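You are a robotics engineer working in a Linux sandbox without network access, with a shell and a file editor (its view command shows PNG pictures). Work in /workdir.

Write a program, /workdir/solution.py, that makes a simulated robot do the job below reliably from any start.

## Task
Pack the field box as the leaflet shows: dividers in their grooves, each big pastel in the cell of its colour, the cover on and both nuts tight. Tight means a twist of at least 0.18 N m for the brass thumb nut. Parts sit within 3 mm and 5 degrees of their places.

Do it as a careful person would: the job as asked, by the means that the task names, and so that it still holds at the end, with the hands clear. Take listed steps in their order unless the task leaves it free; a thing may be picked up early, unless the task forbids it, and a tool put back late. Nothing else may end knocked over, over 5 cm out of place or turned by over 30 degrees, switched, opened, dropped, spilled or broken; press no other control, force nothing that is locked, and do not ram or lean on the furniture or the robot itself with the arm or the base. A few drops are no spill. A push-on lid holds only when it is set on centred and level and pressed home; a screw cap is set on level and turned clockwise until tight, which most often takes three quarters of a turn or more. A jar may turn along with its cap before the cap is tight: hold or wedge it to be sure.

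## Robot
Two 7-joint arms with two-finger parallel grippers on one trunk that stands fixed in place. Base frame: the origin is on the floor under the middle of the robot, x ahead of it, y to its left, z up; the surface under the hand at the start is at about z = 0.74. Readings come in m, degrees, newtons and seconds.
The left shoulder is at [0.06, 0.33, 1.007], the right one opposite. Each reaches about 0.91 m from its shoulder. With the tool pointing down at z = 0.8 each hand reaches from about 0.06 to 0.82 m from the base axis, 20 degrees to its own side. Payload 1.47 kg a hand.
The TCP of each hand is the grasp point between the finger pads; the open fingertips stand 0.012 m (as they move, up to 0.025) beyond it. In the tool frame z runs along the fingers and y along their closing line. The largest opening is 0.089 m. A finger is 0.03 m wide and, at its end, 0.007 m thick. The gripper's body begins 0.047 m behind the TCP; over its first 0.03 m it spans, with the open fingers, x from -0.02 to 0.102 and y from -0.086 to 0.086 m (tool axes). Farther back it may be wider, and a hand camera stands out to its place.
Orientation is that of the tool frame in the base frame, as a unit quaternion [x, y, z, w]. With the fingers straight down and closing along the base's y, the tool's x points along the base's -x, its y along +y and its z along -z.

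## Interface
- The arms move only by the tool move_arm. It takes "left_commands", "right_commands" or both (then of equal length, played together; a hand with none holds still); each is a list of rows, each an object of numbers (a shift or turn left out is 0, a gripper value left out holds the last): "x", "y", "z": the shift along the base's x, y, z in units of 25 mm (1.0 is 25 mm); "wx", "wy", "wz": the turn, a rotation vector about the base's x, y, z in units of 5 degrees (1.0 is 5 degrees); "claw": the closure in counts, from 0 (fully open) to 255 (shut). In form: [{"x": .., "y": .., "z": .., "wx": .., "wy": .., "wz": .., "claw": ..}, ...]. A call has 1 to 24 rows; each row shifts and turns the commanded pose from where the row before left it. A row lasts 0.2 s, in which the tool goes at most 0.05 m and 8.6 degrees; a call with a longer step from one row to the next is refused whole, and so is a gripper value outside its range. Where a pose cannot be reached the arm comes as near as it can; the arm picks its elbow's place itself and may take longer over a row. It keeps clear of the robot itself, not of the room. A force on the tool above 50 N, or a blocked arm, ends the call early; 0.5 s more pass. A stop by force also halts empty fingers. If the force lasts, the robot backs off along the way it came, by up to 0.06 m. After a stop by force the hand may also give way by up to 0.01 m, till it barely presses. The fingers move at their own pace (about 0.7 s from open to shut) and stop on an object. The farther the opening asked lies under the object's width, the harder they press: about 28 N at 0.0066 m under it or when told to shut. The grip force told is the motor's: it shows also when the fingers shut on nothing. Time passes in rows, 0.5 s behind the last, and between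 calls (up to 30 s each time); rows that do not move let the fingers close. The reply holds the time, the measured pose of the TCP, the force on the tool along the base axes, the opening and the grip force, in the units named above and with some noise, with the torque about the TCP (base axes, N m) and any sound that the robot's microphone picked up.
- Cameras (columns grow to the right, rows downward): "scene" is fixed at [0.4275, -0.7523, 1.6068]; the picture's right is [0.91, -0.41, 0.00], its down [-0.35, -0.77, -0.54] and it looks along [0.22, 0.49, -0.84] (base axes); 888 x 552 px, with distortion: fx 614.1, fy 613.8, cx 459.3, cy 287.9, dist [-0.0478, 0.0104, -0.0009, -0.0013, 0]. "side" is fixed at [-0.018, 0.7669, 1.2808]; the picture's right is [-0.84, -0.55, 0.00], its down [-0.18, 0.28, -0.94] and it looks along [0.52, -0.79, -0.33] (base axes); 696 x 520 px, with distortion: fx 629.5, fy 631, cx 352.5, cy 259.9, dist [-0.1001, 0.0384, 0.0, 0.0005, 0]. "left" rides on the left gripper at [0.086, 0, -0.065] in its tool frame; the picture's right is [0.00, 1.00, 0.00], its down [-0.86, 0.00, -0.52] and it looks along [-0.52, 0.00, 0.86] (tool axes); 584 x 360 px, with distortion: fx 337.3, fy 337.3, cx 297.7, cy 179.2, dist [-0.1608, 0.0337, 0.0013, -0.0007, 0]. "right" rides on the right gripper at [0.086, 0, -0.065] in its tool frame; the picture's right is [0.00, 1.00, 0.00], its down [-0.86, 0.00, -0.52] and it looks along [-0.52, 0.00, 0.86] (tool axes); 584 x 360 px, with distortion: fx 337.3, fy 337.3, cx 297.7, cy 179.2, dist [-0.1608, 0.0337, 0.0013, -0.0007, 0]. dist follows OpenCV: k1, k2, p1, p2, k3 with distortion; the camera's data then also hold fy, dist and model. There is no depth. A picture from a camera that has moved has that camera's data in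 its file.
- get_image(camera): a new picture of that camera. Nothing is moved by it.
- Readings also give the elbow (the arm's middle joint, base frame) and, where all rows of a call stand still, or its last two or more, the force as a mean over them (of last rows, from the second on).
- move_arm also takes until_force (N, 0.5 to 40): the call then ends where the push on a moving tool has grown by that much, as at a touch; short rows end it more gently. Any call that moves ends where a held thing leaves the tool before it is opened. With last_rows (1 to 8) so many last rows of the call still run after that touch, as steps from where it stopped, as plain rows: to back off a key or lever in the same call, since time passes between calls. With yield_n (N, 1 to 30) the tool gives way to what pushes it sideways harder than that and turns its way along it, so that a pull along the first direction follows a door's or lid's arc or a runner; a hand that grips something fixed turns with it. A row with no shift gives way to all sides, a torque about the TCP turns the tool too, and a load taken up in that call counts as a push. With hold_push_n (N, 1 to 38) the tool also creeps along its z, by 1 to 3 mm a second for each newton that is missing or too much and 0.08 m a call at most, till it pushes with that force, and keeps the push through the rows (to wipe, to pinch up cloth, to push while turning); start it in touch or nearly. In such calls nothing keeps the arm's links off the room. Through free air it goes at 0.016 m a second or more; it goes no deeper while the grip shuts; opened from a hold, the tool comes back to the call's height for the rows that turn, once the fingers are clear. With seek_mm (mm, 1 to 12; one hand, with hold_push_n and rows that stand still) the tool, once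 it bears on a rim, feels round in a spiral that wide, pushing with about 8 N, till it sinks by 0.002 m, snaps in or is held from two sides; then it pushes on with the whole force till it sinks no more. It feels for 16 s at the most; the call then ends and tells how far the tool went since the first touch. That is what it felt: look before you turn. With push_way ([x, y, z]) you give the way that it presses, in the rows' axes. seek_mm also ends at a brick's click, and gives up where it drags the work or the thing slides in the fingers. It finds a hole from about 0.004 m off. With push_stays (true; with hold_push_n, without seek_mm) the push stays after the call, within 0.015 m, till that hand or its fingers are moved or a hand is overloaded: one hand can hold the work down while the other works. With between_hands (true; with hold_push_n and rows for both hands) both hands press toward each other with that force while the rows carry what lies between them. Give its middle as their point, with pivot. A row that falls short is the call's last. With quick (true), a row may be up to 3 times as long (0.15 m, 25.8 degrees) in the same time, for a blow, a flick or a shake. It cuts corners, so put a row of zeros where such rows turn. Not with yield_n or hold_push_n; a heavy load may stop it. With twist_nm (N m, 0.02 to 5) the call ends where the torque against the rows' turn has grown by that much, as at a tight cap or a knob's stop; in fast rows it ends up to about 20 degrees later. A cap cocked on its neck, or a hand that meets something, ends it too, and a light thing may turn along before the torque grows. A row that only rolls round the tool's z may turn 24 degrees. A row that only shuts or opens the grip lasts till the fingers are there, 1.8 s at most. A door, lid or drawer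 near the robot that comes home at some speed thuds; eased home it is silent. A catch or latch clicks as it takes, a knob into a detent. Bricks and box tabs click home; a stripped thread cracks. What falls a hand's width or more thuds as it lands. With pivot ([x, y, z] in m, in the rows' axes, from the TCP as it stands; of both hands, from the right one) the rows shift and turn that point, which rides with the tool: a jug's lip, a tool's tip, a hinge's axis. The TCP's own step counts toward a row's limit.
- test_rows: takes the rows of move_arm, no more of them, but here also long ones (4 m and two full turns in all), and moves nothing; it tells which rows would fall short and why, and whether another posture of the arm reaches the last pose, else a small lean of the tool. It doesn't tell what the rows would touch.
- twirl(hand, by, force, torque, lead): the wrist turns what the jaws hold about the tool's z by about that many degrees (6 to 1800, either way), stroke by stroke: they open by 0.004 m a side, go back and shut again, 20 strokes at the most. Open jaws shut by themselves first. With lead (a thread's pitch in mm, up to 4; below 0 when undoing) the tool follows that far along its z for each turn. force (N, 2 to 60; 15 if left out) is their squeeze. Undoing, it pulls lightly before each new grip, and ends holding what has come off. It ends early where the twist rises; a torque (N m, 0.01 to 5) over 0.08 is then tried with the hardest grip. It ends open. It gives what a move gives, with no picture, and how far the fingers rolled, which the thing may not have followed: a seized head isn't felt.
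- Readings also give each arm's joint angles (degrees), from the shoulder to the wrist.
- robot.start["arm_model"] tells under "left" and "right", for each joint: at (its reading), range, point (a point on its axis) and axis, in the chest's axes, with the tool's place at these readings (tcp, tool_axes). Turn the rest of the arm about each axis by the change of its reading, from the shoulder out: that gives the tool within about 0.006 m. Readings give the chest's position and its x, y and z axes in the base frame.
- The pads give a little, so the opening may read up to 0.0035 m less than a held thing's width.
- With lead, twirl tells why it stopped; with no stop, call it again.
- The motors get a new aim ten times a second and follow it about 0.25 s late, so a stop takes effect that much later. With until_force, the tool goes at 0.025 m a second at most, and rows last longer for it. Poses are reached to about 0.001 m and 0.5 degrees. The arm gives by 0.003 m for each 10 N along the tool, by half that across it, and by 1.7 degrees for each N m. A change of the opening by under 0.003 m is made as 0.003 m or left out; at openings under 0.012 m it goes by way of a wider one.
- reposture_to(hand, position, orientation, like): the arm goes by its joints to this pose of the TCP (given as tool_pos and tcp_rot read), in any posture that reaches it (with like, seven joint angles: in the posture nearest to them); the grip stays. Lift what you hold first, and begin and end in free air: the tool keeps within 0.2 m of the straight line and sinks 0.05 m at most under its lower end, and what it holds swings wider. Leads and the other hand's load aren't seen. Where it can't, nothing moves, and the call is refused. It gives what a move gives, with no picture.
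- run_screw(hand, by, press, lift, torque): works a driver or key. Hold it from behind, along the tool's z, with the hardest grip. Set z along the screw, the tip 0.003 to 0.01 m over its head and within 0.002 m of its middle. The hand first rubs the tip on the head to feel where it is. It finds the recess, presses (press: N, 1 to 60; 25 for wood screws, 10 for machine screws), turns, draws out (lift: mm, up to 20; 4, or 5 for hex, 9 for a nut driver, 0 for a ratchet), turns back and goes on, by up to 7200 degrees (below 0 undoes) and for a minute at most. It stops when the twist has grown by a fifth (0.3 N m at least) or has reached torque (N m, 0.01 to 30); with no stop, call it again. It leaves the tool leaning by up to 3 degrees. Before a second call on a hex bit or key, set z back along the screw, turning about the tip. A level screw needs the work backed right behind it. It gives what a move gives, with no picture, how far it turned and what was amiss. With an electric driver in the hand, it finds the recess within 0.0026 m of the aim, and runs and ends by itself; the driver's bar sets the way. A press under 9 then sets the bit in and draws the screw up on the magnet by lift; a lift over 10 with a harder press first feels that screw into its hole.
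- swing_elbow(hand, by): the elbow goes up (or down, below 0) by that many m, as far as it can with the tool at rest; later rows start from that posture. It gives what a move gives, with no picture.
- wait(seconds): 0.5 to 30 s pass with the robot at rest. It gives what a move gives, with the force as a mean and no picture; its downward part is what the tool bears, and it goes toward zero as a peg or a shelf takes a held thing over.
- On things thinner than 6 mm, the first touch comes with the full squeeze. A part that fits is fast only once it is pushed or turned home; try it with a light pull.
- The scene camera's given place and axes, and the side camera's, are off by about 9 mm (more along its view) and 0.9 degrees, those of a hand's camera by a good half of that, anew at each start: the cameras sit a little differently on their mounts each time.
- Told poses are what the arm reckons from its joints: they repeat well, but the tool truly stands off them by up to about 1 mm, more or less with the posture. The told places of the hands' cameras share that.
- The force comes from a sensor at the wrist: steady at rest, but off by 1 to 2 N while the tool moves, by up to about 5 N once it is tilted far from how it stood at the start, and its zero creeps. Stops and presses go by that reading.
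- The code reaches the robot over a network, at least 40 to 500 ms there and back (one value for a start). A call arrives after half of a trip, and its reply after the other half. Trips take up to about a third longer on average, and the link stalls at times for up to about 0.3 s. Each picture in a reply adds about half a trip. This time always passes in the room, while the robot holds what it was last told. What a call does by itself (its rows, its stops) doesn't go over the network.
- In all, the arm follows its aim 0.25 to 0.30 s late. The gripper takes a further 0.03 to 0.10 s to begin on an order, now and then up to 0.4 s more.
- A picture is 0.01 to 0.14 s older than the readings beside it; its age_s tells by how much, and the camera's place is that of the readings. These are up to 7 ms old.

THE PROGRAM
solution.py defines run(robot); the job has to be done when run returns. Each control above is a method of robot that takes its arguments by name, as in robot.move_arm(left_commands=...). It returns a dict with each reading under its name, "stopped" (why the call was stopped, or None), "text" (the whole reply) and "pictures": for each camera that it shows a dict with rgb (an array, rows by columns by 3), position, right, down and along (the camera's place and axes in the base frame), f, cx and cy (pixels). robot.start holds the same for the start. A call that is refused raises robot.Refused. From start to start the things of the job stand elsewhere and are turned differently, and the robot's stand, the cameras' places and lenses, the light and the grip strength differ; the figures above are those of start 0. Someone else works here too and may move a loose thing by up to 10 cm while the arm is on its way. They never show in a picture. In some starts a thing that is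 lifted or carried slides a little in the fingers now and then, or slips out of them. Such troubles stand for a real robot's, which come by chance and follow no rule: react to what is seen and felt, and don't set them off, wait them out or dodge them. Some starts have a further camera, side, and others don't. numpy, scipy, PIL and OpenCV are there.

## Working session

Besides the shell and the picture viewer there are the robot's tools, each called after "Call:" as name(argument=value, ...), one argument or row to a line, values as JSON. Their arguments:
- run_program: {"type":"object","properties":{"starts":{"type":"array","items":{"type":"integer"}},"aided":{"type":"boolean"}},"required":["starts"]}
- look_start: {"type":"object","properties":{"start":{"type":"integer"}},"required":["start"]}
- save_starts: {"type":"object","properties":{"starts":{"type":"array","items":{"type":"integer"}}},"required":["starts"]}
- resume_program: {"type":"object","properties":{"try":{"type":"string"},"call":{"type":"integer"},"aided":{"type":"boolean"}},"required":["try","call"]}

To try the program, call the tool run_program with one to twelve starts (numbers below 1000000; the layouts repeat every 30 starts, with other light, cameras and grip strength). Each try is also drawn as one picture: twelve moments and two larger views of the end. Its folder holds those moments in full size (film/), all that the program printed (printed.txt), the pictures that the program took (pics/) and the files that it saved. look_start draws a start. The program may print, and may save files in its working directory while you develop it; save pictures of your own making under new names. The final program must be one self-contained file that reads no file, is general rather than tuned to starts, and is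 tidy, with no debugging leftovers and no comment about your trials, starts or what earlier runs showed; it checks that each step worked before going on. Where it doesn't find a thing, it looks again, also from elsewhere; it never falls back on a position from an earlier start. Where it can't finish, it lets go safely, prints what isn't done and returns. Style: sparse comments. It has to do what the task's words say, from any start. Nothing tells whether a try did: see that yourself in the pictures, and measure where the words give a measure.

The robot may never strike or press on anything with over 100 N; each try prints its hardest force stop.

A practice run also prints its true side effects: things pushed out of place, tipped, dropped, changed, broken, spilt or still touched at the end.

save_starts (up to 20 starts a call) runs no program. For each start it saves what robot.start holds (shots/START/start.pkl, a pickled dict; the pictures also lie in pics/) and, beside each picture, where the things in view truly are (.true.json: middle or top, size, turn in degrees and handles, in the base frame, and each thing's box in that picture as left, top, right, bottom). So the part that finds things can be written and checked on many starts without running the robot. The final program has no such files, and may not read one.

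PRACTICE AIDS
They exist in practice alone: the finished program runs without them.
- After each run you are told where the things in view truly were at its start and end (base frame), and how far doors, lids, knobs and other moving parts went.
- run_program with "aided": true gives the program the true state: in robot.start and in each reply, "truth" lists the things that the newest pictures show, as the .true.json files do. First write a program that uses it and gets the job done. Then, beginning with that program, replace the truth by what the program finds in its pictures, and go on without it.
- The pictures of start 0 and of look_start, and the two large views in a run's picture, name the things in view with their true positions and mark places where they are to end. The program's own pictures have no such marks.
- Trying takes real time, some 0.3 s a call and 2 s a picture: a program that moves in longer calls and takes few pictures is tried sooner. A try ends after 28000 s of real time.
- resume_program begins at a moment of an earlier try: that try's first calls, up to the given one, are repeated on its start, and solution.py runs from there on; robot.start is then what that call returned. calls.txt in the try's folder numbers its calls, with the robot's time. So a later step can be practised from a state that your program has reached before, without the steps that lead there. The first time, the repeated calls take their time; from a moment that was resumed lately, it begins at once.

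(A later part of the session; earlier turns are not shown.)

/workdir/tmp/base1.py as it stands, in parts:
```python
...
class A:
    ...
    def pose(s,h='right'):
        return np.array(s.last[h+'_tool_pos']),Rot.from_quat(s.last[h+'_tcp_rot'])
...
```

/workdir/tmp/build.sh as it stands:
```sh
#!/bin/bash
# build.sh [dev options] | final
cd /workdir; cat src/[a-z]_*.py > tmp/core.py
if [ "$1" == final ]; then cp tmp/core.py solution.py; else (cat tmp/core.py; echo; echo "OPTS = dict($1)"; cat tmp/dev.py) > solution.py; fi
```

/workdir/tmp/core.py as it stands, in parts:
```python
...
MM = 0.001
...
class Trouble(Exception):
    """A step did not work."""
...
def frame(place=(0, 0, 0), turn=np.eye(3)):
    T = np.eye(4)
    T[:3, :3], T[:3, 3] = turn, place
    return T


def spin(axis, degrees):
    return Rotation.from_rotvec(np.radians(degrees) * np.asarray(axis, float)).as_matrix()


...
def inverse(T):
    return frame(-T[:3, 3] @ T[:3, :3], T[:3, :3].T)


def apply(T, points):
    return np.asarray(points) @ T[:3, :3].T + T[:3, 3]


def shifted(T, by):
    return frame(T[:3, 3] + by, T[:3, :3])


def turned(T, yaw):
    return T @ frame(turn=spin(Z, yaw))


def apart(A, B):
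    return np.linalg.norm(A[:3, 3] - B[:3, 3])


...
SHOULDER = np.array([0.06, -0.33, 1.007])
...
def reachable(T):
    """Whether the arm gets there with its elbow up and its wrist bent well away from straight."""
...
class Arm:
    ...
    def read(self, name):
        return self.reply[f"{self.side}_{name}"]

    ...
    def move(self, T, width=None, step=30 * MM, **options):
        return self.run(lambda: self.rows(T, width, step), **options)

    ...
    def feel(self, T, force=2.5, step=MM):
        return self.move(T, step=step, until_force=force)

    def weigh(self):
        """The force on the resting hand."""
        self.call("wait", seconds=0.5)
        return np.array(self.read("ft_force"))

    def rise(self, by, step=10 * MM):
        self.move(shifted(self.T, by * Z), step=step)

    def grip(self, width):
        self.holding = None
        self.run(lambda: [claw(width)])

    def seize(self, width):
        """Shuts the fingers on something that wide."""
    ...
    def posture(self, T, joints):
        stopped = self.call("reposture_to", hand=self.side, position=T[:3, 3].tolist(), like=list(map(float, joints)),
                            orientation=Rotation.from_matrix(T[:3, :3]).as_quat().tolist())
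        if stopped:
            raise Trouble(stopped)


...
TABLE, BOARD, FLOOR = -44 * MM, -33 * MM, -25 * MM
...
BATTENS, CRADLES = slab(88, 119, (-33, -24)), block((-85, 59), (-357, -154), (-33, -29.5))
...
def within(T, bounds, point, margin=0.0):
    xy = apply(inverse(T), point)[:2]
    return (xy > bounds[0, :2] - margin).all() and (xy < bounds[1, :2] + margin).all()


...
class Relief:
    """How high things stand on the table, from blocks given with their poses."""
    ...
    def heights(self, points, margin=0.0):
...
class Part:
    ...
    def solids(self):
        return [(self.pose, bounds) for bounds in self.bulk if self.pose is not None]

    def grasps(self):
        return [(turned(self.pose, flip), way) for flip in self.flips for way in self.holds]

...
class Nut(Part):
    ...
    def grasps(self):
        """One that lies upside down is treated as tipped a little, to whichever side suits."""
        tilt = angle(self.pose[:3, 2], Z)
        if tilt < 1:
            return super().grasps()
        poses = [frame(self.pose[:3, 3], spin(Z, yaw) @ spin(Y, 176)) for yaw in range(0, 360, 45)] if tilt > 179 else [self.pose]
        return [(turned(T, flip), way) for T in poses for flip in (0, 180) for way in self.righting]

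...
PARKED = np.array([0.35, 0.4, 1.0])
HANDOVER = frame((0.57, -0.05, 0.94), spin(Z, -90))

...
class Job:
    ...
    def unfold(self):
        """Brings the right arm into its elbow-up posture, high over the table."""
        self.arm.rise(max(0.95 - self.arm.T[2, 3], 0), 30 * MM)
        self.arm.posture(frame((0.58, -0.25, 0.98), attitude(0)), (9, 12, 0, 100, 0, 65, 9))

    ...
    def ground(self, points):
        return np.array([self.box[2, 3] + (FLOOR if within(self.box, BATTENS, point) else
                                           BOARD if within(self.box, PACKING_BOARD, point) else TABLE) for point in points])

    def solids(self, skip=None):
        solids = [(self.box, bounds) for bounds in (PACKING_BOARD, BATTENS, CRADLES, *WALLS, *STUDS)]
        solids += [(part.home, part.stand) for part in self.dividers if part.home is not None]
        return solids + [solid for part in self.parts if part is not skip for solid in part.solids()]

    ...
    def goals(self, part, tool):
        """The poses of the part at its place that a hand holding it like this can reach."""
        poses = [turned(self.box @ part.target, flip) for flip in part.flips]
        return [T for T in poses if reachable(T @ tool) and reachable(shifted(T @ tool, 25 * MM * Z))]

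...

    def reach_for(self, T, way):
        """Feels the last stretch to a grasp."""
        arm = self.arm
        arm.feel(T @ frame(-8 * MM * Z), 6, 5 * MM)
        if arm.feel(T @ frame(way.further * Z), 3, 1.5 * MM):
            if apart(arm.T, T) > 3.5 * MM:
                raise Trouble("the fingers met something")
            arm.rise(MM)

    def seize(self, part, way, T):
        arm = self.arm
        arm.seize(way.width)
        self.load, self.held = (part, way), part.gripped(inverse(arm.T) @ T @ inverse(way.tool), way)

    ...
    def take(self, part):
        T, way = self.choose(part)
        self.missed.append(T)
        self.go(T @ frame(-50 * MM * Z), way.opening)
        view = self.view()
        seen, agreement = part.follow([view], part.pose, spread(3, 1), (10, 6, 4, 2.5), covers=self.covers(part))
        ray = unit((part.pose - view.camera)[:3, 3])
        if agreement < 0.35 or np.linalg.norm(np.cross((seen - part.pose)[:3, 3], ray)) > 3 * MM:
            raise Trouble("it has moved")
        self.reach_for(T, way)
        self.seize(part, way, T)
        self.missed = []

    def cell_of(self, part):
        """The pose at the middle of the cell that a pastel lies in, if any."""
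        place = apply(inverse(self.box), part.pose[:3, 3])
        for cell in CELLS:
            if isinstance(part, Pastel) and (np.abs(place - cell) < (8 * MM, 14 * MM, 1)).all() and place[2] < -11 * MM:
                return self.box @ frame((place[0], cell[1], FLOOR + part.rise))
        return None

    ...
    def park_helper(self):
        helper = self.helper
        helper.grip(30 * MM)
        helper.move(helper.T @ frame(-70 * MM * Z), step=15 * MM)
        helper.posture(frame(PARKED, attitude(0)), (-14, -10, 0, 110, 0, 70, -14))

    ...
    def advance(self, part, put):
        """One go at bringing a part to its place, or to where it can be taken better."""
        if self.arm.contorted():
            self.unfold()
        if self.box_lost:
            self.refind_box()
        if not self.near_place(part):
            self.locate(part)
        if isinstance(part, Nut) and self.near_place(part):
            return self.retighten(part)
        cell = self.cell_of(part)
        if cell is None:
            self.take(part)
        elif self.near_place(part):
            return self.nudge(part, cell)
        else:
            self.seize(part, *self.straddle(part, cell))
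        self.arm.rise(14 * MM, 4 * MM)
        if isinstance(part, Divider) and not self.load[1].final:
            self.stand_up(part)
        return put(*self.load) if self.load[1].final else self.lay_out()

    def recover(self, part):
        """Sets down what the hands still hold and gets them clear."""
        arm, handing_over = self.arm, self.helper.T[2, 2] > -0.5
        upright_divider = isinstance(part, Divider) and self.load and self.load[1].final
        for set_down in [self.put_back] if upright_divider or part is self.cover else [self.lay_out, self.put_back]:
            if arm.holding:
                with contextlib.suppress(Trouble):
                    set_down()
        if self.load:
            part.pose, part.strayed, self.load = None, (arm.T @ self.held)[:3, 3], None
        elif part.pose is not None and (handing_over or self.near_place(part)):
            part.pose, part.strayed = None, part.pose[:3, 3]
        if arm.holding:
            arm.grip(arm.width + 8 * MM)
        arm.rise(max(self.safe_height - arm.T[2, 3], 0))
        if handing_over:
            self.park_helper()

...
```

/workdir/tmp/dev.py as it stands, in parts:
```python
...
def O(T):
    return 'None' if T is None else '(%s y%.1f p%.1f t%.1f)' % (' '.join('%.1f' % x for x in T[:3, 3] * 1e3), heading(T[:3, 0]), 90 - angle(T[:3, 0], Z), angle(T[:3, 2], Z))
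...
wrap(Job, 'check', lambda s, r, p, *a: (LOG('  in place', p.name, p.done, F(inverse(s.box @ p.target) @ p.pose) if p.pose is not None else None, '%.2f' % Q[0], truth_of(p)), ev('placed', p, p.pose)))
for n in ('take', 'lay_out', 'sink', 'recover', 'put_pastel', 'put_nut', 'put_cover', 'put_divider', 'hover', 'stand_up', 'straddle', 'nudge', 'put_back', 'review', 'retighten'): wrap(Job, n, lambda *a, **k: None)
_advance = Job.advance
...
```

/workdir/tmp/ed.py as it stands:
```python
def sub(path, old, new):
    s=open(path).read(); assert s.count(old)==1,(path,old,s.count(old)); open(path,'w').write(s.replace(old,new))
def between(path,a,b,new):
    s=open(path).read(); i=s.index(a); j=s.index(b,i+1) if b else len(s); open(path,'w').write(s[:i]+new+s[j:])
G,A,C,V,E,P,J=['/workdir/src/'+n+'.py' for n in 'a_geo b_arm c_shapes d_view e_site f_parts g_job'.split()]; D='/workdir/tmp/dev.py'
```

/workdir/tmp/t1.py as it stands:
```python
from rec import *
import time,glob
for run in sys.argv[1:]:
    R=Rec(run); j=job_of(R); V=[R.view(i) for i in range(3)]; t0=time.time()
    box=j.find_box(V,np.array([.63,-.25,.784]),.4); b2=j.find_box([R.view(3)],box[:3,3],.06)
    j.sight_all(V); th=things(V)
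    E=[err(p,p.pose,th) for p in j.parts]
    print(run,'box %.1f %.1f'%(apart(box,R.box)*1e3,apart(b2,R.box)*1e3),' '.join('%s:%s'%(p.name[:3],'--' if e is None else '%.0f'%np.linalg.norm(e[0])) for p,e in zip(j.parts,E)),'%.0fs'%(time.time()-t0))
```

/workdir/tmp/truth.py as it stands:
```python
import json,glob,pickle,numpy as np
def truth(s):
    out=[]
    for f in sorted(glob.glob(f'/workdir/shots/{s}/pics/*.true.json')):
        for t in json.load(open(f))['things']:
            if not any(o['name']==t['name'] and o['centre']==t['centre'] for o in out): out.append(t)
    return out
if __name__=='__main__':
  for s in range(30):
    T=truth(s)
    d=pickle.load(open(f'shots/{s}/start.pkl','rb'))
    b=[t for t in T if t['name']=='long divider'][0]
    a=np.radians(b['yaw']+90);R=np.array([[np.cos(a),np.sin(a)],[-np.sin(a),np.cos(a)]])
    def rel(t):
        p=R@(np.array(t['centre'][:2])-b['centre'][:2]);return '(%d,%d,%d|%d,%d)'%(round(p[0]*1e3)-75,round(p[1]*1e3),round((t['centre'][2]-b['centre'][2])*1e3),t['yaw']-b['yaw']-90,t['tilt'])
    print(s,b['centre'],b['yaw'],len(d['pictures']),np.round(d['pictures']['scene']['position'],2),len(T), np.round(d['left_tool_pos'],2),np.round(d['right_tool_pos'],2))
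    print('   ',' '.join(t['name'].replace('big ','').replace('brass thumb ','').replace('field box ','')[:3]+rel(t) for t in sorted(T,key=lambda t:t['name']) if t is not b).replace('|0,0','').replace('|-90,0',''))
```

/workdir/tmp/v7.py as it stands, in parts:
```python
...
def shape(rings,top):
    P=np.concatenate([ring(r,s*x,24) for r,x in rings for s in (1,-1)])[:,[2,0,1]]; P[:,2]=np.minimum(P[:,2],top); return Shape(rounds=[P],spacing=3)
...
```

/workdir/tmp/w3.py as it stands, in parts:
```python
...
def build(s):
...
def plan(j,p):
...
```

```bash
cd /workdir/tmp; cat > w8.py <<'E'
from w3 import *
def trial(k):
    rng=np.random.default_rng(k); s=k%30
    for _ in range(200):
        j=build(s); seq=j.pastels+j.nuts; p=seq[rng.integers(len(seq))]
        for q in j.dividers+j.pastels+[j.cover]+j.nuts:
            if q is p: break
            q.pose=j.box@q.target; q.done=True
        a=rng.uniform(0,2*np.pi); c=p.pose[:3,3]+rng.uniform(.04,.1)*np.array([np.cos(a),np.sin(a),0])
        c[2]=j.ground([c])[0]+(p.rise if isinstance(p,Pastel) else .0075)
        p.pose=frame(c,spin(Z,rng.uniform(0,180)) if isinstance(p,Pastel) else np.eye(3))
        pts=apply(p.pose,p.shape.points); rel=Relief(j.box,j.solids(p))
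        g=j.ground([c])[0]
        if within(j.box,BATTENS,c,.01): continue
        if (rel.heights(pts,.002)<g+.004).all(): break
    at=O(p.pose); rel=np.int32(apply(inverse(j.box),p.pose[:3,3])*1e3); d=np.linalg.norm((p.pose[:3,3]-SHOULDER)[:2])
    log=plan(j,p)
    return log,'%d s%d %s %s rel %s dist %.3f %s'%(k,s,p.name,at,rel,d,log)
if __name__=='__main__':
    n=bad=0
    with Pool(2) as P_:
        for log,l in P_.imap(trial,range(int(sys.argv[1]))):
            n+=1
            if not log[-1][0].isdigit(): bad+=1; print(l)
    print(bad,n)
E
time OMP_NUM_THREADS=1 python w8.py 400
```

```text
0 400
real	1m26.378s
user	2m50.960s
sys	0m0.135s
```

```bash
cd /workdir/tmp; cat > e23.py <<'E'
from ed import *
sub(J,'''HANDOVER = frame(''','''MIRROR = np.diag([1, -1, 1, 1])
HANDOVER = frame(''')
between(J,'    def reach_for(self','    def seize(self, part','')
sub(A,'''    def weigh(self):''','''    def reach_for(self, T, further=0.0):
        """Feels the last stretch to a grasp."""
        self.feel(T @ frame(-8 * MM * Z), 6, 5 * MM)
        if self.feel(T @ frame(further * Z), 3, 1.5 * MM):
            if apart(self.T, T) > 3.5 * MM:
                raise Trouble("the fingers met something")
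            self.rise(MM)

    def weigh(self):''')
s=open(J).read().replace('self.reach_for(T, way)','self.arm.reach_for(T, way.further)'); open(J,'w').write(s)
sub(J,'''        self.arm.reach_for(T, way.further)
        self.seize(part, way, T)
        self.park_helper()
''','''        arm.reach_for(T, way.further)
        self.seize(part, way, T)
        self.park_helper()

    def fetch(self, cover):
        """The left hand brings a cover that is too far for the right one next to the box."""
        helper, relief = self.helper, Relief(self.box, self.solids(cover))
        here = turned(cover.pose, 180 * (cover.pose[0, 0] < 0))
        places = [self.box @ frame((10 * MM, y * MM, BOARD + 6 * MM)) for y in (245, 260, 275)]
        plans = [(way, there) for there in places for way in sorted(cover.holds, key=lambda way: way.cost)
                 if relief.heights(apply(there, cover.shape.points), 3 * MM).max() < there[2, 3] - 5 * MM
                 and all(reachable(MIRROR @ T @ way.tool @ MIRROR) for T in (here, there))]
        if not plans:
            raise Trouble("it is out of reach")
        way, there = plans[0]
        self.unfold()
        helper.posture(shifted(here @ way.tool, 0.15 * Z), (-15, 25, 0, 85, 0, 50, -15))
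        helper.move(here @ way.tool @ frame(-50 * MM * Z), way.opening)
        helper.reach_for(here @ way.tool)
        helper.seize(way.width)
        helper.rise(20 * MM, 5 * MM)
        helper.move(shifted(there @ way.tool, 20 * MM * Z), step=10 * MM)
        helper.feel(shifted(there @ way.tool, -3 * MM * Z))
        cover.pose = there
        self.park_helper()
''')
sub(J,'''        helper.grip(30 * MM)
        helper.move(helper.T @ frame(-70 * MM * Z), step=15 * MM)
''','''        helper.grip(helper.width + 26 * MM)
        helper.move(helper.T @ frame(-70 * MM * Z), step=15 * MM)
        helper.rise(max(0.93 - helper.T[2, 3], 0), 30 * MM)
''')
sub(J,'''        cell = self.cell_of(part)
        if cell is None:''','''        if part is self.cover and not any(reachable(pose @ way.tool) and self.goals(part, way.tool) for pose, way in part.grasps()):
            return self.fetch(part)
        cell = self.cell_of(part)
        if cell is None:''')
sub(J,'arm, handing_over = self.arm, self.helper.T[2, 2] > -0.5','arm, helping = self.arm, apart(self.helper.T, frame(PARKED)) > 50 * MM')
s=open(J).read().replace('handing_over','helping'); open(J,'w').write(s)
sub(D,"'review', 'retighten')","'review', 'retighten', 'fetch')")
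E
python e23.py; cat > w9.py <<'E'
from w3 import *
import collections
C=collections.Counter()
for k in range(300):
    rng=np.random.default_rng(k); j=build(k%30); p=j.cover
    for q in j.dividers+j.pastels: q.pose=j.box@q.target; q.done=True
    if k>=30:
        for _ in range(100):
            a=rng.uniform(0,2*np.pi); T=turned(shifted(p.pose,rng.uniform(.03,.1)*np.array([np.cos(a),np.sin(a),0])),rng.uniform(-30,30))
            pts=apply(T,p.shape.points); 
            if Relief(j.box,j.solids(p)).heights(pts,0).max()<T[2,3]+.03 and not any(within(j.box,BATTENS,x) for x in pts): break
        p.pose=T
    if any(reachable(pose @ way.tool) and j.goals(p, way.tool) for pose, way in p.grasps()):
        l=plan(j,p); C['R '+('ok' if len(l)==1 and l[0][0].isdigit() else str(l))]+=1
        if len(l)>1 or not l[0][0].isdigit(): print(k,O(p.pose),l)
    else:
        j.unfold=lambda:1/0
        try: j.fetch(p)
        except ZeroDivisionError: C['L ok']+=1; k<30 and print(k,'left')
        except Trouble: C['L no']+=1; print(k,O(p.pose))
print(C)
E
python w9.py
```

```text
16 left
Counter({'R ok': 216, 'L ok': 84})
```

```bash
cd /workdir; bash tmp/build.sh "limit=3000"; cd tmp; python t1.py 031_start45 031_start47 031_start48 2>&1 | cut -c1-200
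```

```text
031_start45 box 0.1 0.2 cov:2 gre:1 tea:2 blu:1 pur:2 yel:2 ora:3 red:1 bro:2 lon:1 sho:1 sho:1 sho:1 nut:1 nut:1 33s
031_start47 box 0.9 0.2 cov:2 gre:1 tea:1 blu:2 pur:1 yel:-- ora:1 red:1 bro:1 lon:1 sho:1 sho:1 sho:1 nut:2 nut:274 30s
031_start48 box 0.2 0.2 cov:1 gre:1 tea:1 blu:1 pur:1 yel:3 ora:4 red:1 bro:1 lon:1 sho:0 sho:0 sho:1 nut:1 nut:7 33s
```

Call:
run_program(
  starts=[106,107,108,99,112,118,119,115],
  aided=true,
)

```text
start 106: the program ran to its end; ended at 1610 s after 772 calls; force stops 0; side effects: none; picture: runs/032_start106/film.png
truly, at the start (base frame, m): long divider middle [0.598, -0.2, 0.763], turned -90.0 degrees; short divider middle [0.613, 0.06, 0.763], turned -90.0 degrees; short divider middle [0.555, 0.06, 0.763], turned -90.0 degrees; short divider middle [0.568, -0.46, 0.763], turned -90.0 degrees; big yellow pastel middle [0.668, -0.484, 0.761], turned 0.0 degrees; big orange pastel middle [0.723, -0.623, 0.75], turned 179.0 degrees; big red pastel middle [0.668, -0.37, 0.761], turned 0.0 degrees; big brown pastel middle [0.768, -0.427, 0.761], turned 0.0 degrees; big green pastel middle [0.743, -0.54, 0.761], turned 179.0 degrees; big teal pastel middle [0.605, -0.399, 0.761], turned -93.0 degrees; big blue pastel middle [0.605, -0.599, 0.751], turned 12.0 degrees; big purple pastel middle [0.668, -0.427, 0.761], turned 0.0 degrees; field box cover middle [0.735, 0.143, 0.767], turned -99.0 degrees; brass thumb nut middle [0.503, -0.084, 0.751], turned -31.0 degrees; brass thumb nut middle [0.502, -0.14, 0.75], turned -179.0 degrees; packing board middle [0.673, -0.2, 0.749], turned -90.0 degrees
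truly, at the end (base frame, m): long divider middle [0.731, -0.199, 0.771], turned 89.0 degrees; short divider middle [0.731, -0.156, 0.771], turned 180.0 degrees; short divider middle [0.73, -0.243, 0.771], turned 180.0 degrees; short divider middle [0.731, -0.199, 0.771], turned 0.0 degrees; big yellow pastel middle [0.695, -0.134, 0.769], turned -1.0 degrees; big orange pastel middle [0.695, -0.177, 0.769], turned 179.0 degrees; big red pastel middle [0.695, -0.221, 0.769], turned 0.0 degrees; big brown pastel middle [0.694, -0.265, 0.769], turned 0.0 degrees; big green pastel middle [0.768, -0.134, 0.769], turned 178.0 degrees; big teal pastel middle [0.766, -0.177, 0.77], turned 0.0 degrees; big blue pastel middle [0.765, -0.221, 0.77], turned 1.0 degrees; big purple pastel middle [0.767, -0.265, 0.769], turned -1.0 degrees; field box cover middle [0.73, -0.2, 0.801], turned -90.0 degrees; brass thumb nut middle [0.503, -0.084, 0.751], turned -29.0 degrees; brass thumb nut middle [0.73, -0.299, 0.798], turned 49.0 degrees; walnut field box middle [0.731, -0.199, 0.777], turned -90.0 degrees
.py", line 1625, in pack
    self.advance(part, put)
    ~~~~~~~~~~~~^^^^^^^^^^^
  File "solution.py", line 1777, in advance
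    if time.time() - T0 > OPTS.get('limit', 4000): raise SystemError('limit')
                                                   ^^^^^^^^^^^^^^^^^^^^^^^^^^
SystemError: limit

start 107: the program ran to its end; ended at 1309 s after 613 calls; force stops 0; side effects: none; picture: runs/032_start107/film.png
truly, at the start (base frame, m): long divider middle [0.548, -0.3, 0.763], turned -90.0 degrees; short divider middle [0.563, -0.04, 0.763], turned -90.0 degrees; short divider middle [0.505, -0.04, 0.763], turned -90.0 degrees; short divider middle [0.518, -0.56, 0.763], turned -90.0 degrees; big yellow pastel middle [0.494, -0.719, 0.751], turned 141.0 degrees; big orange pastel middle [0.479, -0.558, 0.761], turned -114.0 degrees; big red pastel middle [0.653, -0.462, 0.761], turned -95.0 degrees; big brown pastel middle [0.57, -0.456, 0.761], turned -82.0 degrees; big green pastel middle [0.654, -0.608, 0.761], turned 102.0 degrees; big teal pastel middle [0.736, -0.496, 0.761], turned -166.0 degrees; big blue pastel middle [0.718, -0.584, 0.761], turned 0.0 degrees; big purple pastel middle [0.569, -0.537, 0.761], turned 172.0 degrees; field box cover middle [0.691, -0.045, 0.767], turned -90.0 degrees; brass thumb nut middle [0.508, -0.317, 0.758], turned 171.0 degrees; brass thumb nut middle [0.51, -0.437, 0.758], turned -33.0 degrees; packing board middle [0.623, -0.3, 0.749], turned -90.0 degrees
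truly, at the end (base frame, m): long divider middle [0.681, -0.3, 0.771], turned 90.0 degrees; short divider middle [0.68, -0.3, 0.771], turned -180.0 degrees; short divider middle [0.68, -0.344, 0.771], turned -180.0 degrees; short divider middle [0.68, -0.256, 0.771], turned 0.0 degrees; big yellow pastel middle [0.646, -0.233, 0.77], turned 179.0 degrees; big orange pastel middle [0.646, -0.278, 0.77], turned 0.0 degrees; big red pastel middle [0.646, -0.321, 0.769], turned 0.0 degrees; big brown pastel middle [0.645, -0.365, 0.77], turned 0.0 degrees; big green pastel middle [0.716, -0.232, 0.769], turned 179.0 degrees; big teal pastel middle [0.717, -0.277, 0.769], turned 179.0 degrees; big blue pastel middle [0.717, -0.322, 0.769], turned 0.0 degrees; big purple pastel middle [0.717, -0.367, 0.769], turned -179.0 degrees; field box cover middle [0.68, -0.301, 0.801], turned -90.0 degrees; brass thumb nut middle [0.68, -0.201, 0.798], turned 160.0 degrees; brass thumb nut middle [0.681, -0.4, 0.798], turned -62.0 degrees; walnut field box middle [0.681, -0.3, 0.777], turned -90.0 degrees
nut: the fingers did not close on it
The field box is packed.

start 108: the program ran to its end; ended at 1569 s after 853 calls; force stops 0; side effects: none; picture: runs/032_start108/film.png
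truly, at the start (base frame, m): long divider middle [0.598, -0.25, 0.763], turned -90.0 degrees; short divider middle [0.613, 0.01, 0.763], turned -90.0 degrees; short divider middle [0.555, 0.01, 0.763], turned -90.0 degrees; short divider middle [0.568, -0.51, 0.763], turned -90.0 degrees; big yellow pastel middle [0.522, -0.486, 0.761], turned 147.0 degrees; big orange pastel middle [0.776, -0.644, 0.75], turned -4.0 degrees; big red pastel middle [0.696, -0.399, 0.761], turned 147.0 degrees; big brown pastel middle [0.768, -0.477, 0.761], turned 0.0 degrees; big green pastel middle [0.583, -0.624, 0.761], turned 137.0 degrees; big teal pastel middle [0.768, -0.42, 0.761], turned 0.0 degrees; big blue pastel middle [0.691, -0.589, 0.761], turned 7.0 degrees; big purple pastel middle [0.668, -0.477, 0.761], turned 0.0 degrees; field box cover middle [0.741, 0.005, 0.767], turned -90.0 degrees; brass thumb nut middle [0.455, -0.119, 0.747], turned -28.0 degrees; brass thumb nut middle [0.456, -0.262, 0.747], turned -67.0 degrees; packing board middle [0.673, -0.25, 0.749], turned -90.0 degrees
truly, at the end (base frame, m): long divider middle [0.731, -0.25, 0.771], turned 90.0 degrees; short divider middle [0.731, -0.25, 0.771], turned -180.0 degrees; short divider middle [0.731, -0.206, 0.771], turned -180.0 degrees; short divider middle [0.731, -0.294, 0.771], turned 0.0 degrees; big yellow pastel middle [0.695, -0.184, 0.769], turned -180.0 degrees; big orange pastel middle [0.694, -0.228, 0.769], turned 179.0 degrees; big red pastel middle [0.695, -0.273, 0.77], turned 178.0 degrees; big brown pastel middle [0.695, -0.317, 0.77], turned 2.0 degrees; big green pastel middle [0.767, -0.185, 0.769], turned -180.0 degrees; big teal pastel middle [0.767, -0.229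, 0.769], turned -1.0 degrees; big blue pastel middle [0.767, -0.272, 0.769], turned -1.0 degrees; big purple pastel middle [0.768, -0.316, 0.769], turned 1.0 degrees; field box cover middle [0.732, -0.25, 0.801], turned -90.0 degrees; brass thumb nut middle [0.731, -0.151, 0.798], turned -78.0 degrees; brass thumb nut middle [0.732, -0.35, 0.798], turned -106.0 degrees; walnut field box middle [0.732, -0.25, 0.777], turned -90.0 degrees
short divider: it slipped out of the fingers
short divider: the fingers did not close on it
short divider: it found no way there; nothing moved
nut: it slipped out of the fingers
The field box is packed.

start 99: the program ran to its end; ended at 1670 s after 810 calls; force stops 0; side effects: none; picture: runs/032_start99/film.png
truly, at the start (base frame, m): long divider middle [0.598, -0.2, 0.763], turned -90.0 degrees; short divider middle [0.613, 0.06, 0.763], turned -90.0 degrees; short divider middle [0.555, 0.06, 0.763], turned -90.0 degrees; short divider middle [0.568, -0.46, 0.763], turned -90.0 degrees; big yellow pastel middle [0.507, -0.43, 0.76], turned 1.0 degrees; big orange pastel middle [0.768, -0.541, 0.761], turned 0.0 degrees; big red pastel middle [0.668, -0.37, 0.761], turned 0.0 degrees; big brown pastel middle [0.768, -0.427, 0.761], turned 0.0 degrees; big green pastel middle [0.619, -0.537, 0.761], turned 73.0 degrees; big teal pastel middle [0.768, -0.37, 0.761], turned 0.0 degrees; big blue pastel middle [0.768, -0.484, 0.761], turned 0.0 degrees; big purple pastel middle [0.69, -0.43, 0.762], turned 172.0 degrees; field box cover middle [0.741, 0.055, 0.767], turned -90.0 degrees; brass thumb nut middle [0.501, -0.201, 0.752], turned -88.0 degrees; brass thumb nut middle [0.459, 0.039, 0.747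], turned 115.0 degrees; packing board middle [0.673, -0.2, 0.749], turned -90.0 degrees
truly, at the end (base frame, m): long divider middle [0.73, -0.199, 0.771], turned 90.0 degrees; short divider middle [0.73, -0.155, 0.771], turned -180.0 degrees; short divider middle [0.73, -0.199, 0.771], turned -180.0 degrees; short divider middle [0.73, -0.243, 0.771], turned 0.0 degrees; big yellow pastel middle [0.694, -0.133, 0.769], turned -2.0 degrees; big orange pastel middle [0.696, -0.177, 0.769], turned 1.0 degrees; big red pastel middle [0.696, -0.221, 0.769], turned 1.0 degrees; big brown pastel middle [0.695, -0.267, 0.77], turned 1.0 degrees; big green pastel middle [0.766, -0.132, 0.769], turned 179.0 degrees; big teal pastel middle [0.767, -0.177, 0.769], turned 1.0 degrees; big blue pastel middle [0.767, -0.222, 0.769], turned 1.0 degrees; big purple pastel middle [0.767, -0.264, 0.769], turned -178.0 degrees; field box cover middle [0.731, -0.2, 0.801], turned -90.0 degrees; brass thumb nut middle [0.73, -0.1, 0.798], turned 177.0 degrees; brass thumb nut middle [0.731, -0.299, 0.798], turned 39.0 degrees; walnut field box middle [0.731, -0.199, 0.777], turned -90.0 degrees
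short divider: it slipped out of the fingers
cover: it does not go on
The field box is packed.

start 112: the program ran to its end; ended at 1673 s after 869 calls; force stops 0; side effects: none; picture: runs/032_start112/film.png
truly, at the start (base frame, m): long divider middle [0.598, -0.2, 0.763], turned -90.0 degrees; short divider middle [0.613, 0.06, 0.763], turned -90.0 degrees; short divider middle [0.555, 0.06, 0.763], turned -90.0 degrees; short divider middle [0.568, -0.46, 0.763], turned -90.0 degrees; big yellow pastel middle [0.48, -0.422, 0.75], turned -106.0 degrees; big orange pastel middle [0.737, -0.562, 0.762], turned -99.0 degrees; big red pastel middle [0.639, -0.354, 0.761], turned -108.0 degrees; big brown pastel middle [0.768, -0.427, 0.761], turned 0.0 degrees; big green pastel middle [0.521, -0.54, 0.761], turned -112.0 degrees; big teal pastel middle [0.768, -0.37, 0.761], turned 0.0 degrees; big blue pastel middle [0.768, -0.484, 0.761], turned 0.0 degrees; big purple pastel middle [0.668, -0.427, 0.761], turned 0.0 degrees; field box cover middle [0.741, 0.055, 0.767], turned -90.0 degrees; brass thumb nut middle [0.497, -0.188, 0.752], turned -80.0 degrees; brass thumb nut middle [0.557, -0.075, 0.758], turned -28.0 degrees; packing board middle [0.673, -0.2, 0.749], turned -90.0 degrees
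truly, at the end (base frame, m): long divider middle [0.731, -0.2, 0.771], turned 90.0 degrees; short divider middle [0.73, -0.155, 0.771], turned -180.0 degrees; short divider middle [0.731, -0.2, 0.771], turned -180.0 degrees; short divider middle [0.73, -0.243, 0.771], turned 0.0 degrees; big yellow pastel middle [0.695, -0.133, 0.769], turned -178.0 degrees; big orange pastel middle [0.696, -0.177, 0.769], turned 0.0 degrees; big red pastel middle [0.695, -0.222, 0.769], turned -179.0 degrees; big brown pastel middle [0.694, -0.267, 0.77], turned 1.0 degrees; big green pastel middle [0.766, -0.133, 0.769], turned -1.0 degrees; big teal pastel middle [0.765, -0.177, 0.769], turned 3.0 degrees; big blue pastel middle [0.767, -0.221, 0.769], turned 0.0 degrees; big purple pastel middle [0.767, -0.265, 0.769], turned 0.0 degrees; field box cover middle [0.731, -0.2, 0.801], turned -90.0 degrees; brass thumb nut middle [0.73, -0.1, 0.798], turned 176.0 degrees; brass thumb nut middle [0.731, -0.299, 0.798], turned -101.0 degrees; walnut field box middle [0.731, -0.2, 0.777], turned -90.0 degrees
short divider: it slipped out of the fingers
The field box is packed.

start 118: the program ran to its end; ended at 1455 s after 730 calls; force stops 0; side effects: none; picture: runs/032_start118/film.png
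truly, at the start (base frame, m): long divider middle [0.598, -0.2, 0.763], turned -90.0 degrees; short divider middle [0.613, 0.06, 0.763], turned -90.0 degrees; short divider middle [0.555, 0.06, 0.763], turned -90.0 degrees; short divider middle [0.568, -0.46, 0.763], turned -90.0 degrees; big yellow pastel middle [0.732, -0.49, 0.762], turned -167.0 degrees; big orange pastel middle [0.772, -0.591, 0.756], turned 161.0 degrees; big red pastel middle [0.61, -0.376, 0.761], turned -85.0 degrees; big brown pastel middle [0.768, -0.427, 0.761], turned 0.0 degrees; big green pastel middle [0.707, -0.561, 0.761], turned 80.0 degrees; big teal pastel middle [0.768, -0.37, 0.761], turned 0.0 degrees; big blue pastel middle [0.591, -0.59, 0.758], turned -71.0 degrees; big purple pastel middle [0.668, -0.427, 0.761], turned 0.0 degrees; field box cover middle [0.732, 0.065, 0.767], turned -85.0 degrees; brass thumb nut middle [0.459, -0.288, 0.747], turned 75.0 degrees; brass thumb nut middle [0.469, -0.067, 0.747], turned 122.0 degrees; packing board middle [0.673, -0.2, 0.749], turned -90.0 degrees
truly, at the end (base frame, m): long divider middle [0.73, -0.199, 0.771], turned 90.0 degrees; short divider middle [0.729, -0.155, 0.771], turned -180.0 degrees; short divider middle [0.73, -0.243, 0.771], turned -180.0 degrees; short divider middle [0.731, -0.199, 0.771], turned 0.0 degrees; big yellow pastel middle [0.694, -0.133, 0.77], turned -179.0 degrees; big orange pastel middle [0.694, -0.177, 0.769], turned -178.0 degrees; big red pastel middle [0.695, -0.222, 0.769], turned 0.0 degrees; big brown pastel middle [0.693, -0.266, 0.77], turned 3.0 degrees; big green pastel middle [0.766, -0.134, 0.769], turned -179.0 degrees; big teal pastel middle [0.767, -0.176, 0.769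], turned 0.0 degrees; big blue pastel middle [0.766, -0.222, 0.769], turned 1.0 degrees; big purple pastel middle [0.767, -0.265, 0.769], turned 0.0 degrees; field box cover middle [0.729, -0.198, 0.801], turned -90.0 degrees; brass thumb nut middle [0.73, -0.1, 0.798], turned 56.0 degrees; brass thumb nut middle [0.73, -0.299, 0.798], turned 66.0 degrees; walnut field box middle [0.73, -0.199, 0.777], turned -90.0 degrees
The field box is packed.

start 119: the program ran to its end; ended at 1242 s after 615 calls; force stops 0; side effects: none; picture: runs/032_start119/film.png
truly, at the start (base frame, m): long divider middle [0.598, -0.2, 0.763], turned -90.0 degrees; short divider middle [0.613, 0.06, 0.763], turned -90.0 degrees; short divider middle [0.555, 0.06, 0.763], turned -90.0 degrees; short divider middle [0.568, -0.46, 0.763], turned -90.0 degrees; big yellow pastel middle [0.514, -0.447, 0.761], turned 99.0 degrees; big orange pastel middle [0.768, -0.541, 0.761], turned 0.0 degrees; big red pastel middle [0.668, -0.37, 0.761], turned 0.0 degrees; big brown pastel middle [0.768, -0.427, 0.761], turned 0.0 degrees; big green pastel middle [0.454, -0.567, 0.75], turned 124.0 degrees; big teal pastel middle [0.768, -0.37, 0.761], turned 0.0 degrees; big blue pastel middle [0.783, -0.595, 0.75], turned -173.0 degrees; big purple pastel middle [0.668, -0.427, 0.761], turned 0.0 degrees; field box cover middle [0.741, 0.055, 0.767], turned -90.0 degrees; brass thumb nut middle [0.489, -0.041, 0.747], turned -144.0 degrees; brass thumb nut middle [0.491, 0.009, 0.747], turned -30.0 degrees; packing board middle [0.673, -0.2, 0.749], turned -90.0 degrees
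truly, at the end (base frame, m): long divider middle [0.73, -0.199, 0.771], turned 90.0 degrees; short divider middle [0.73, -0.155, 0.771], turned 180.0 degrees; short divider middle [0.73, -0.199, 0.771], turned 180.0 degrees; short divider middle [0.73, -0.243, 0.771], turned 0.0 degrees; big yellow pastel middle [0.694, -0.133, 0.769], turned 180.0 degrees; big orange pastel middle [0.696, -0.176, 0.769], turned -2.0 degrees; big red pastel middle [0.695, -0.221, 0.769], turned 2.0 degrees; big brown pastel middle [0.694, -0.265, 0.77], turned 0.0 degrees; big green pastel middle [0.766, -0.131, 0.769], turned 178.0 degrees; big teal pastel middle [0.767, -0.177, 0.769], turned 0.0 degrees; big blue pastel middle [0.766, -0.222, 0.769], turned 178.0 degrees; big purple pastel middle [0.765, -0.266, 0.769], turned 0.0 degrees; field box cover middle [0.73, -0.198, 0.801], turned -90.0 degrees; brass thumb nut middle [0.73, -0.298, 0.798], turned 177.0 degrees; brass thumb nut middle [0.73, -0.099, 0.798], turned -32.0 degrees; walnut field box middle [0.73, -0.199, 0.777], turned -90.0 degrees
The field box is packed.

start 115: the program ran to its end; ended at 1395 s after 664 calls; force stops 0; side effects: none; picture: runs/032_start115/film.png
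truly, at the start (base frame, m): long divider middle [0.548, -0.25, 0.763], turned -90.0 degrees; short divider middle [0.563, 0.01, 0.763], turned -90.0 degrees; short divider middle [0.505, 0.01, 0.763], turned -90.0 degrees; short divider middle [0.518, -0.51, 0.763], turned -90.0 degrees; big yellow pastel middle [0.678, -0.641, 0.75], turned 0.0 degrees; big orange pastel middle [0.449, -0.564, 0.757], turned -138.0 degrees; big red pastel middle [0.564, -0.405, 0.761], turned -111.0 degrees; big brown pastel middle [0.718, -0.477, 0.761], turned 0.0 degrees; big green pastel middle [0.519, -0.635, 0.76], turned -112.0 degrees; big teal pastel middle [0.665, -0.41, 0.761], turned -45.0 degrees; big blue pastel middle [0.757, -0.575, 0.761], turned -88.0 degrees; big purple pastel middle [0.618, -0.477, 0.761], turned 0.0 degrees; field box cover middle [0.691, 0.005, 0.767], turned -90.0 degrees; brass thumb nut middle [0.501, -0.299, 0.758], turned 92.0 degrees; brass thumb nut middle [0.467, -0.038, 0.758], turned 53.0 degrees; packing board middle [0.623, -0.25, 0.749], turned -90.0 degrees
truly, at the end (base frame, m): long divider middle [0.681, -0.25, 0.771], turned 90.0 degrees; short divider middle [0.68, -0.207, 0.771], turned 180.0 degrees; short divider middle [0.68, -0.25, 0.771], turned 180.0 degrees; short divider middle [0.68, -0.294, 0.771], turned 0.0 degrees; big yellow pastel middle [0.645, -0.184, 0.769], turned -1.0 degrees; big orange pastel middle [0.646, -0.229, 0.769], turned 1.0 degrees; big red pastel middle [0.645, -0.272, 0.769], turned -178.0 degrees; big brown pastel middle [0.644, -0.318, 0.77], turned 1.0 degrees; big green pastel middle [0.716, -0.182, 0.77], turned 0.0 degrees; big teal pastel middle [0.718, -0.229, 0.77],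 turned -1.0 degrees; big blue pastel middle [0.717, -0.271, 0.769], turned -2.0 degrees; big purple pastel middle [0.716, -0.317, 0.769], turned -2.0 degrees; field box cover middle [0.68, -0.25, 0.801], turned -90.0 degrees; brass thumb nut middle [0.681, -0.151, 0.798], turned 83.0 degrees; brass thumb nut middle [0.68, -0.35, 0.798], turned -7.0 degrees; walnut field box middle [0.681, -0.251, 0.777], turned -90.0 degrees
The field box is packed.
```

```bash
cd /workdir; grep -h "^==\|END\|!!" runs/032_start106/log.txt | cut -c1-100 | tr '\n' ';'; echo; for s in 107 108 99 112 118 119 115; do grep -h "END" runs/032_start$s/log.txt; grep "^==" runs/032_start$s/log.txt | tail -1; done; grep -n "== cover" -A32 runs/032_start106/log.txt | head -60 | cut -c1-190
```

```text
== long divider call 27 t=63 real=303;== short divider call 69 t=177 real=474;== short divider call 112 t=256 real=621;== short divider call 155 t=335 real=767;== green pastel call 194 t=408 real=902;== green pastel call 218 t=455 real=970;== teal pastel call 238 t=487 real=1016;== teal pastel call 262 t=533 real=1080;== blue pastel call 277 t=559 real=1125;== blue pastel call 294 t=600 real=1179;== blue pastel call 319 t=645 real=1246;== blue pastel call 333 t=669 real=1290;== purple pastel call 353 t=701 real=1345;== purple pastel call 377 t=746 real=1409;== purple pastel call 394 t=773 real=1450;== yellow pastel call 411 t=801 real=1490;== yellow pastel call 435 t=849 real=1562;== yellow pastel call 462 t=894 real=1660;== orange pastel call 493 t=944 real=1762;== orange pastel call 518 t=994 real=1834;== red pastel call 539 t=1028 real=1891;== red pastel call 563 t=1073 real=1955;== brown pastel call 585 t=1107 real=2013;== brown pastel call 611 t=1155 real=2084;== brown pastel call 644 t=1210 real=2217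;== cover call 666 t=1247 real=2272;== cover call 684 t=1261 real=2333;== nut call 721 t=1356 real=2430;== nut call 738 t=1393 real=2482;== nut call 772 t=1609 real=3003;END t=1609 cpu=106 ['nut'];
END t=1308 cpu=104 []
== nut call 565 t=1084 real=2219
END t=1568 cpu=134 []
== nut call 794 t=1340 real=2687
END t=1669 cpu=200 []
== nut call 773 t=1456 real=2848
END t=1673 cpu=137 []
== nut call 833 t=1460 real=2889
END t=1455 cpu=103 []
== nut call 685 t=1235 real=2478
END t=1242 cpu=100 []
== nut call 566 t=1021 real=2010
END t=1394 cpu=107 []
== nut call 628 t=1186 real=2456
298:== cover call 666 t=1247 real=2272
299-  located cover (734.4 143.5 756.1 y171.2 p0.0 t0.1)  ERR(-0.6 0.5 -0.4 y0.2 tilt0)
300-      672 reposture_to None t=1261 [0.5799, -0.2488, 0.9801] [ 11  10  -3 102   0  67   8] []
301-      673 reposture_to None t=1265 [0.7319, 0.1432, 0.928] [13 31  3 87 -7 39 12] []
302-    674 l move [713.0 147.1 824.5|-3.2 -21.7 -9.0] e [-0.2  0.5  0.3] [ 0.1  0.  -0.2] F [-0.1, -0.1, -0.5] w 88.8  [14 36  2 97 -9 24 14]
303-    675 l feel [728.4 144.6 785.2|-3.2 -21.7 -9.0] e [-0.3  0.3 -0.1] [ 0.1  0.  -0.2] F [0.1, 0.2, -0.3] w 88.8  
304-    676 l feel [731.2 143.8 777.3|-3.3 -21.5 -8.3] e [-0.5 -0.1 -0.6] [-0.2  0.3  0.5] F [-0.2, -0.2, -0.4] w 88.8  
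305-    677 l grip 0.0 -> 80.0 F [0.5, -0.1, -0.5] z 777.3
306-    678 l move [731.1 144.2 798.2|-3.6 -21.8 -8.4] e [0.  0.1 0.9] [0. 0. 0.] F [0.3, -0.3, -2.0] w 80.0  [13 42  2 92 -9 23 14]
307-    679 l move [739.1 46.2 798.4|-0.0 -21.9 -0.2] e [-0.1  0.5 -0.5] [0.  0.1 0.1] F [0.3, 0.8, -2.2] w 80.0  [27 51 -4 76 -9 33 32]
308-    680 l feel [739.9 45.7 777.3|-0.6 -22.0 -0.7] e [ 0.7 -0.   1.4] [-0.3 -0.  -0.4] F [-0.5, 0.6, -0.5] w 80.0 TOUCH 
309-    681 l grip 106.0 -> 88.8 F [0.2, 0.0, -0.6] z 777.7
310-    682 l move [712.4 46.6 842.1|-0.2 -21.9 -0.7] e [-0.5 -0.6 -0.4] [0.2 0.2 0. ] F [0.1, 0.1, -0.6] w 88.8  [ 29  42  -5  84 -10  34  32]
311-    683 l move [712.9 46.5 930.5|-0.2 -21.9 -0.7] e [ 0.5 -0.1  0.5] [0. 0. 0.] F [0.0, -0.2, -0.5] w 88.8  [28 36 -4 79 -9 44 30]
312-      684 reposture_to None t=1294 [0.3498, 0.4, 1.0004] [ 17 -39 -24 142 -15  75   2] []
313:== cover call 684 t=1261 real=2333
314-  located cover (743.4 46.2 755.9 y-1.1 p-0.3 t0.3)  ERR(-0.6 0.2 -0.6 y-0.1 tilt0)
315-  chose 0.00 [740.8 46.2 777.7|-0.4 -21.7 -1.1] rel [-2.7 0.0 21.8|0.0 -22.0 0.0] (0.08, 0.089, True, 0.0) [37 59 -3 53 -8 46 41]
316-    694 r grip 0.0 -> 80.0 F [0.6, 0.2, 1.3] z 778.2
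317-   held [0.5 0.4 0.5|-0.2 -0.4 -0.3] 0.78  ERR(0.2 0.6 0.0 y0.1 tilt1)
318-    711 steered [ 0.3 -0.  -0.2 -0. ] 832.5
319-    714 r feel [727.0 -199.5 812.1|-0.1 -21.8 0.1] e [0.3 0.2 5.2] [-0.1 -0.1 -0. ] F [0.9, 0.2, 0.4] w 80.0 TOUCH 
320-    715 r grip 88.7 -> 88.8 F [0.9, 0.2, 0.8] z 812.1
321-  in place cover True [-0.1 -0.6 0.3|-0.0 0.2 0.1] 0.80  OFF(-1.0 0.0 10.5 y0) ERR(0.3 0.2 -0.1 y-0.3 tilt0)
322-== nut call 721 t=1356 real=2430
323-  located nut (501.5 -139.5 749.4 y179.7 p-22.5 t22.5)  ERR(-0.5 0.5 -0.6 y-1.3 tilt23)
324-  chose 1.56 [498.6 -139.5 770.7|0.0 5.5 -0.3] rel [5.4 0.0 20.8|0.0 28.0 0.0] (0.025500000000000002, 0.038, False, 0.0) [ 26  10   6 128 -14  32  45]
325-    731 r grip 0.0 -> 26.0 F [0.8, 0.0, 0.9] z 770.6
326-    736 r feel [542.8 -143.4 780.4|27.8 0.4 -89.8] e [ 0.  -0.3  4. ] [-0.  -0.   0.2] F [0.9, 0.0, 0.8] w 26.0 TOUCH 
327-    737 r grip 38.0 -> 38.0 F [1.0, 0.1, 0.6] z 780.4
328-== nut call 738 t=1393 real=2482
329-   sight nut strayed 2 views to 127 r 0.03 (542.2 -138.3 758.1 y-0.0 p-0.0 t0.0)  ERR(0.2 0.7 0.1 y-1.0 tilt0) cpu 1
330-  located nut (542.2 -138.3 758.1 y-0.0 p-0.0 t0.0)  ERR(0.2 0.7 0.1 y-1.0 tilt0)
331-  chose 0.00 [542.2 -138.3 778.8|-0.0 0.0 15.0] rel [0.0 0.0 20.6|0.0 0.0 0.0] (0.025500000000000002, 0.038, True, 0.0) [ -4   3  24 134  15  38 -81]
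332-    749 r grip 0.0 -> 25.2 F [0.9, -0.2, 0.9] z 779.4
333-   held [0.4 0.0 -0.0|0.0 -0.0 -0.0] 0.96  ERR(-0.1 0.6 -1.0 y13.9 tilt0)
334-   stud [0.3 0.3 -0.0|0.0 0.0 -0.0] 0.91
335-    755 steered [-0.1 -0.2] 833.9
336-    758 r feel [729.3 -298.5 825.3|-0.1 0.2 -15.6] e [-0.7 -0.1 11.5] [-0.1  0.   0. ] F [1.1, -0.8, -0.2] w 24.8 TOUCH 
337-    759 r grip 38.0 -> 38.0 F [0.6, -0.1, 0.8] z 825.4
338-      762 twirl None t=1489 [0.7297, -0.2989, 0.824] [ 2 47  0 70  0 60 17] ['fingers rolled: 720.0', 'strokes: 6']
339-      764 twirl None t=1541 [0.7296, -0.2981, 0.8221] [ 2 49  0 67  1 63 18] ['fingers rolled: 720.0', 'strokes: 6']
340-      766 twirl the twist at the wrist rose to the torque asked for t=1600 [0.7299, -0.2985, 0.8203] [ 3 49 -1 68  1 62 19] ['fingers rolled: 692.0', 'strokes: 7']
341-    767 r grip 34.0 -> 34.4 F [0.6, 0.0, 0.7] z 820.3
342-  in place nut True [-0.8 0.5 -0.1|0.1 0.8 0.0] 0.88  OFF(-1.3 -0.3 0.0 y-41) ERR(-0.7 0.6 -0.5 y40.6 tilt0)
343-== nut call 772 t=1609 real=3003
344-Traceback (most recent call last):
345-  File "solution.py", line 1811, in run
```

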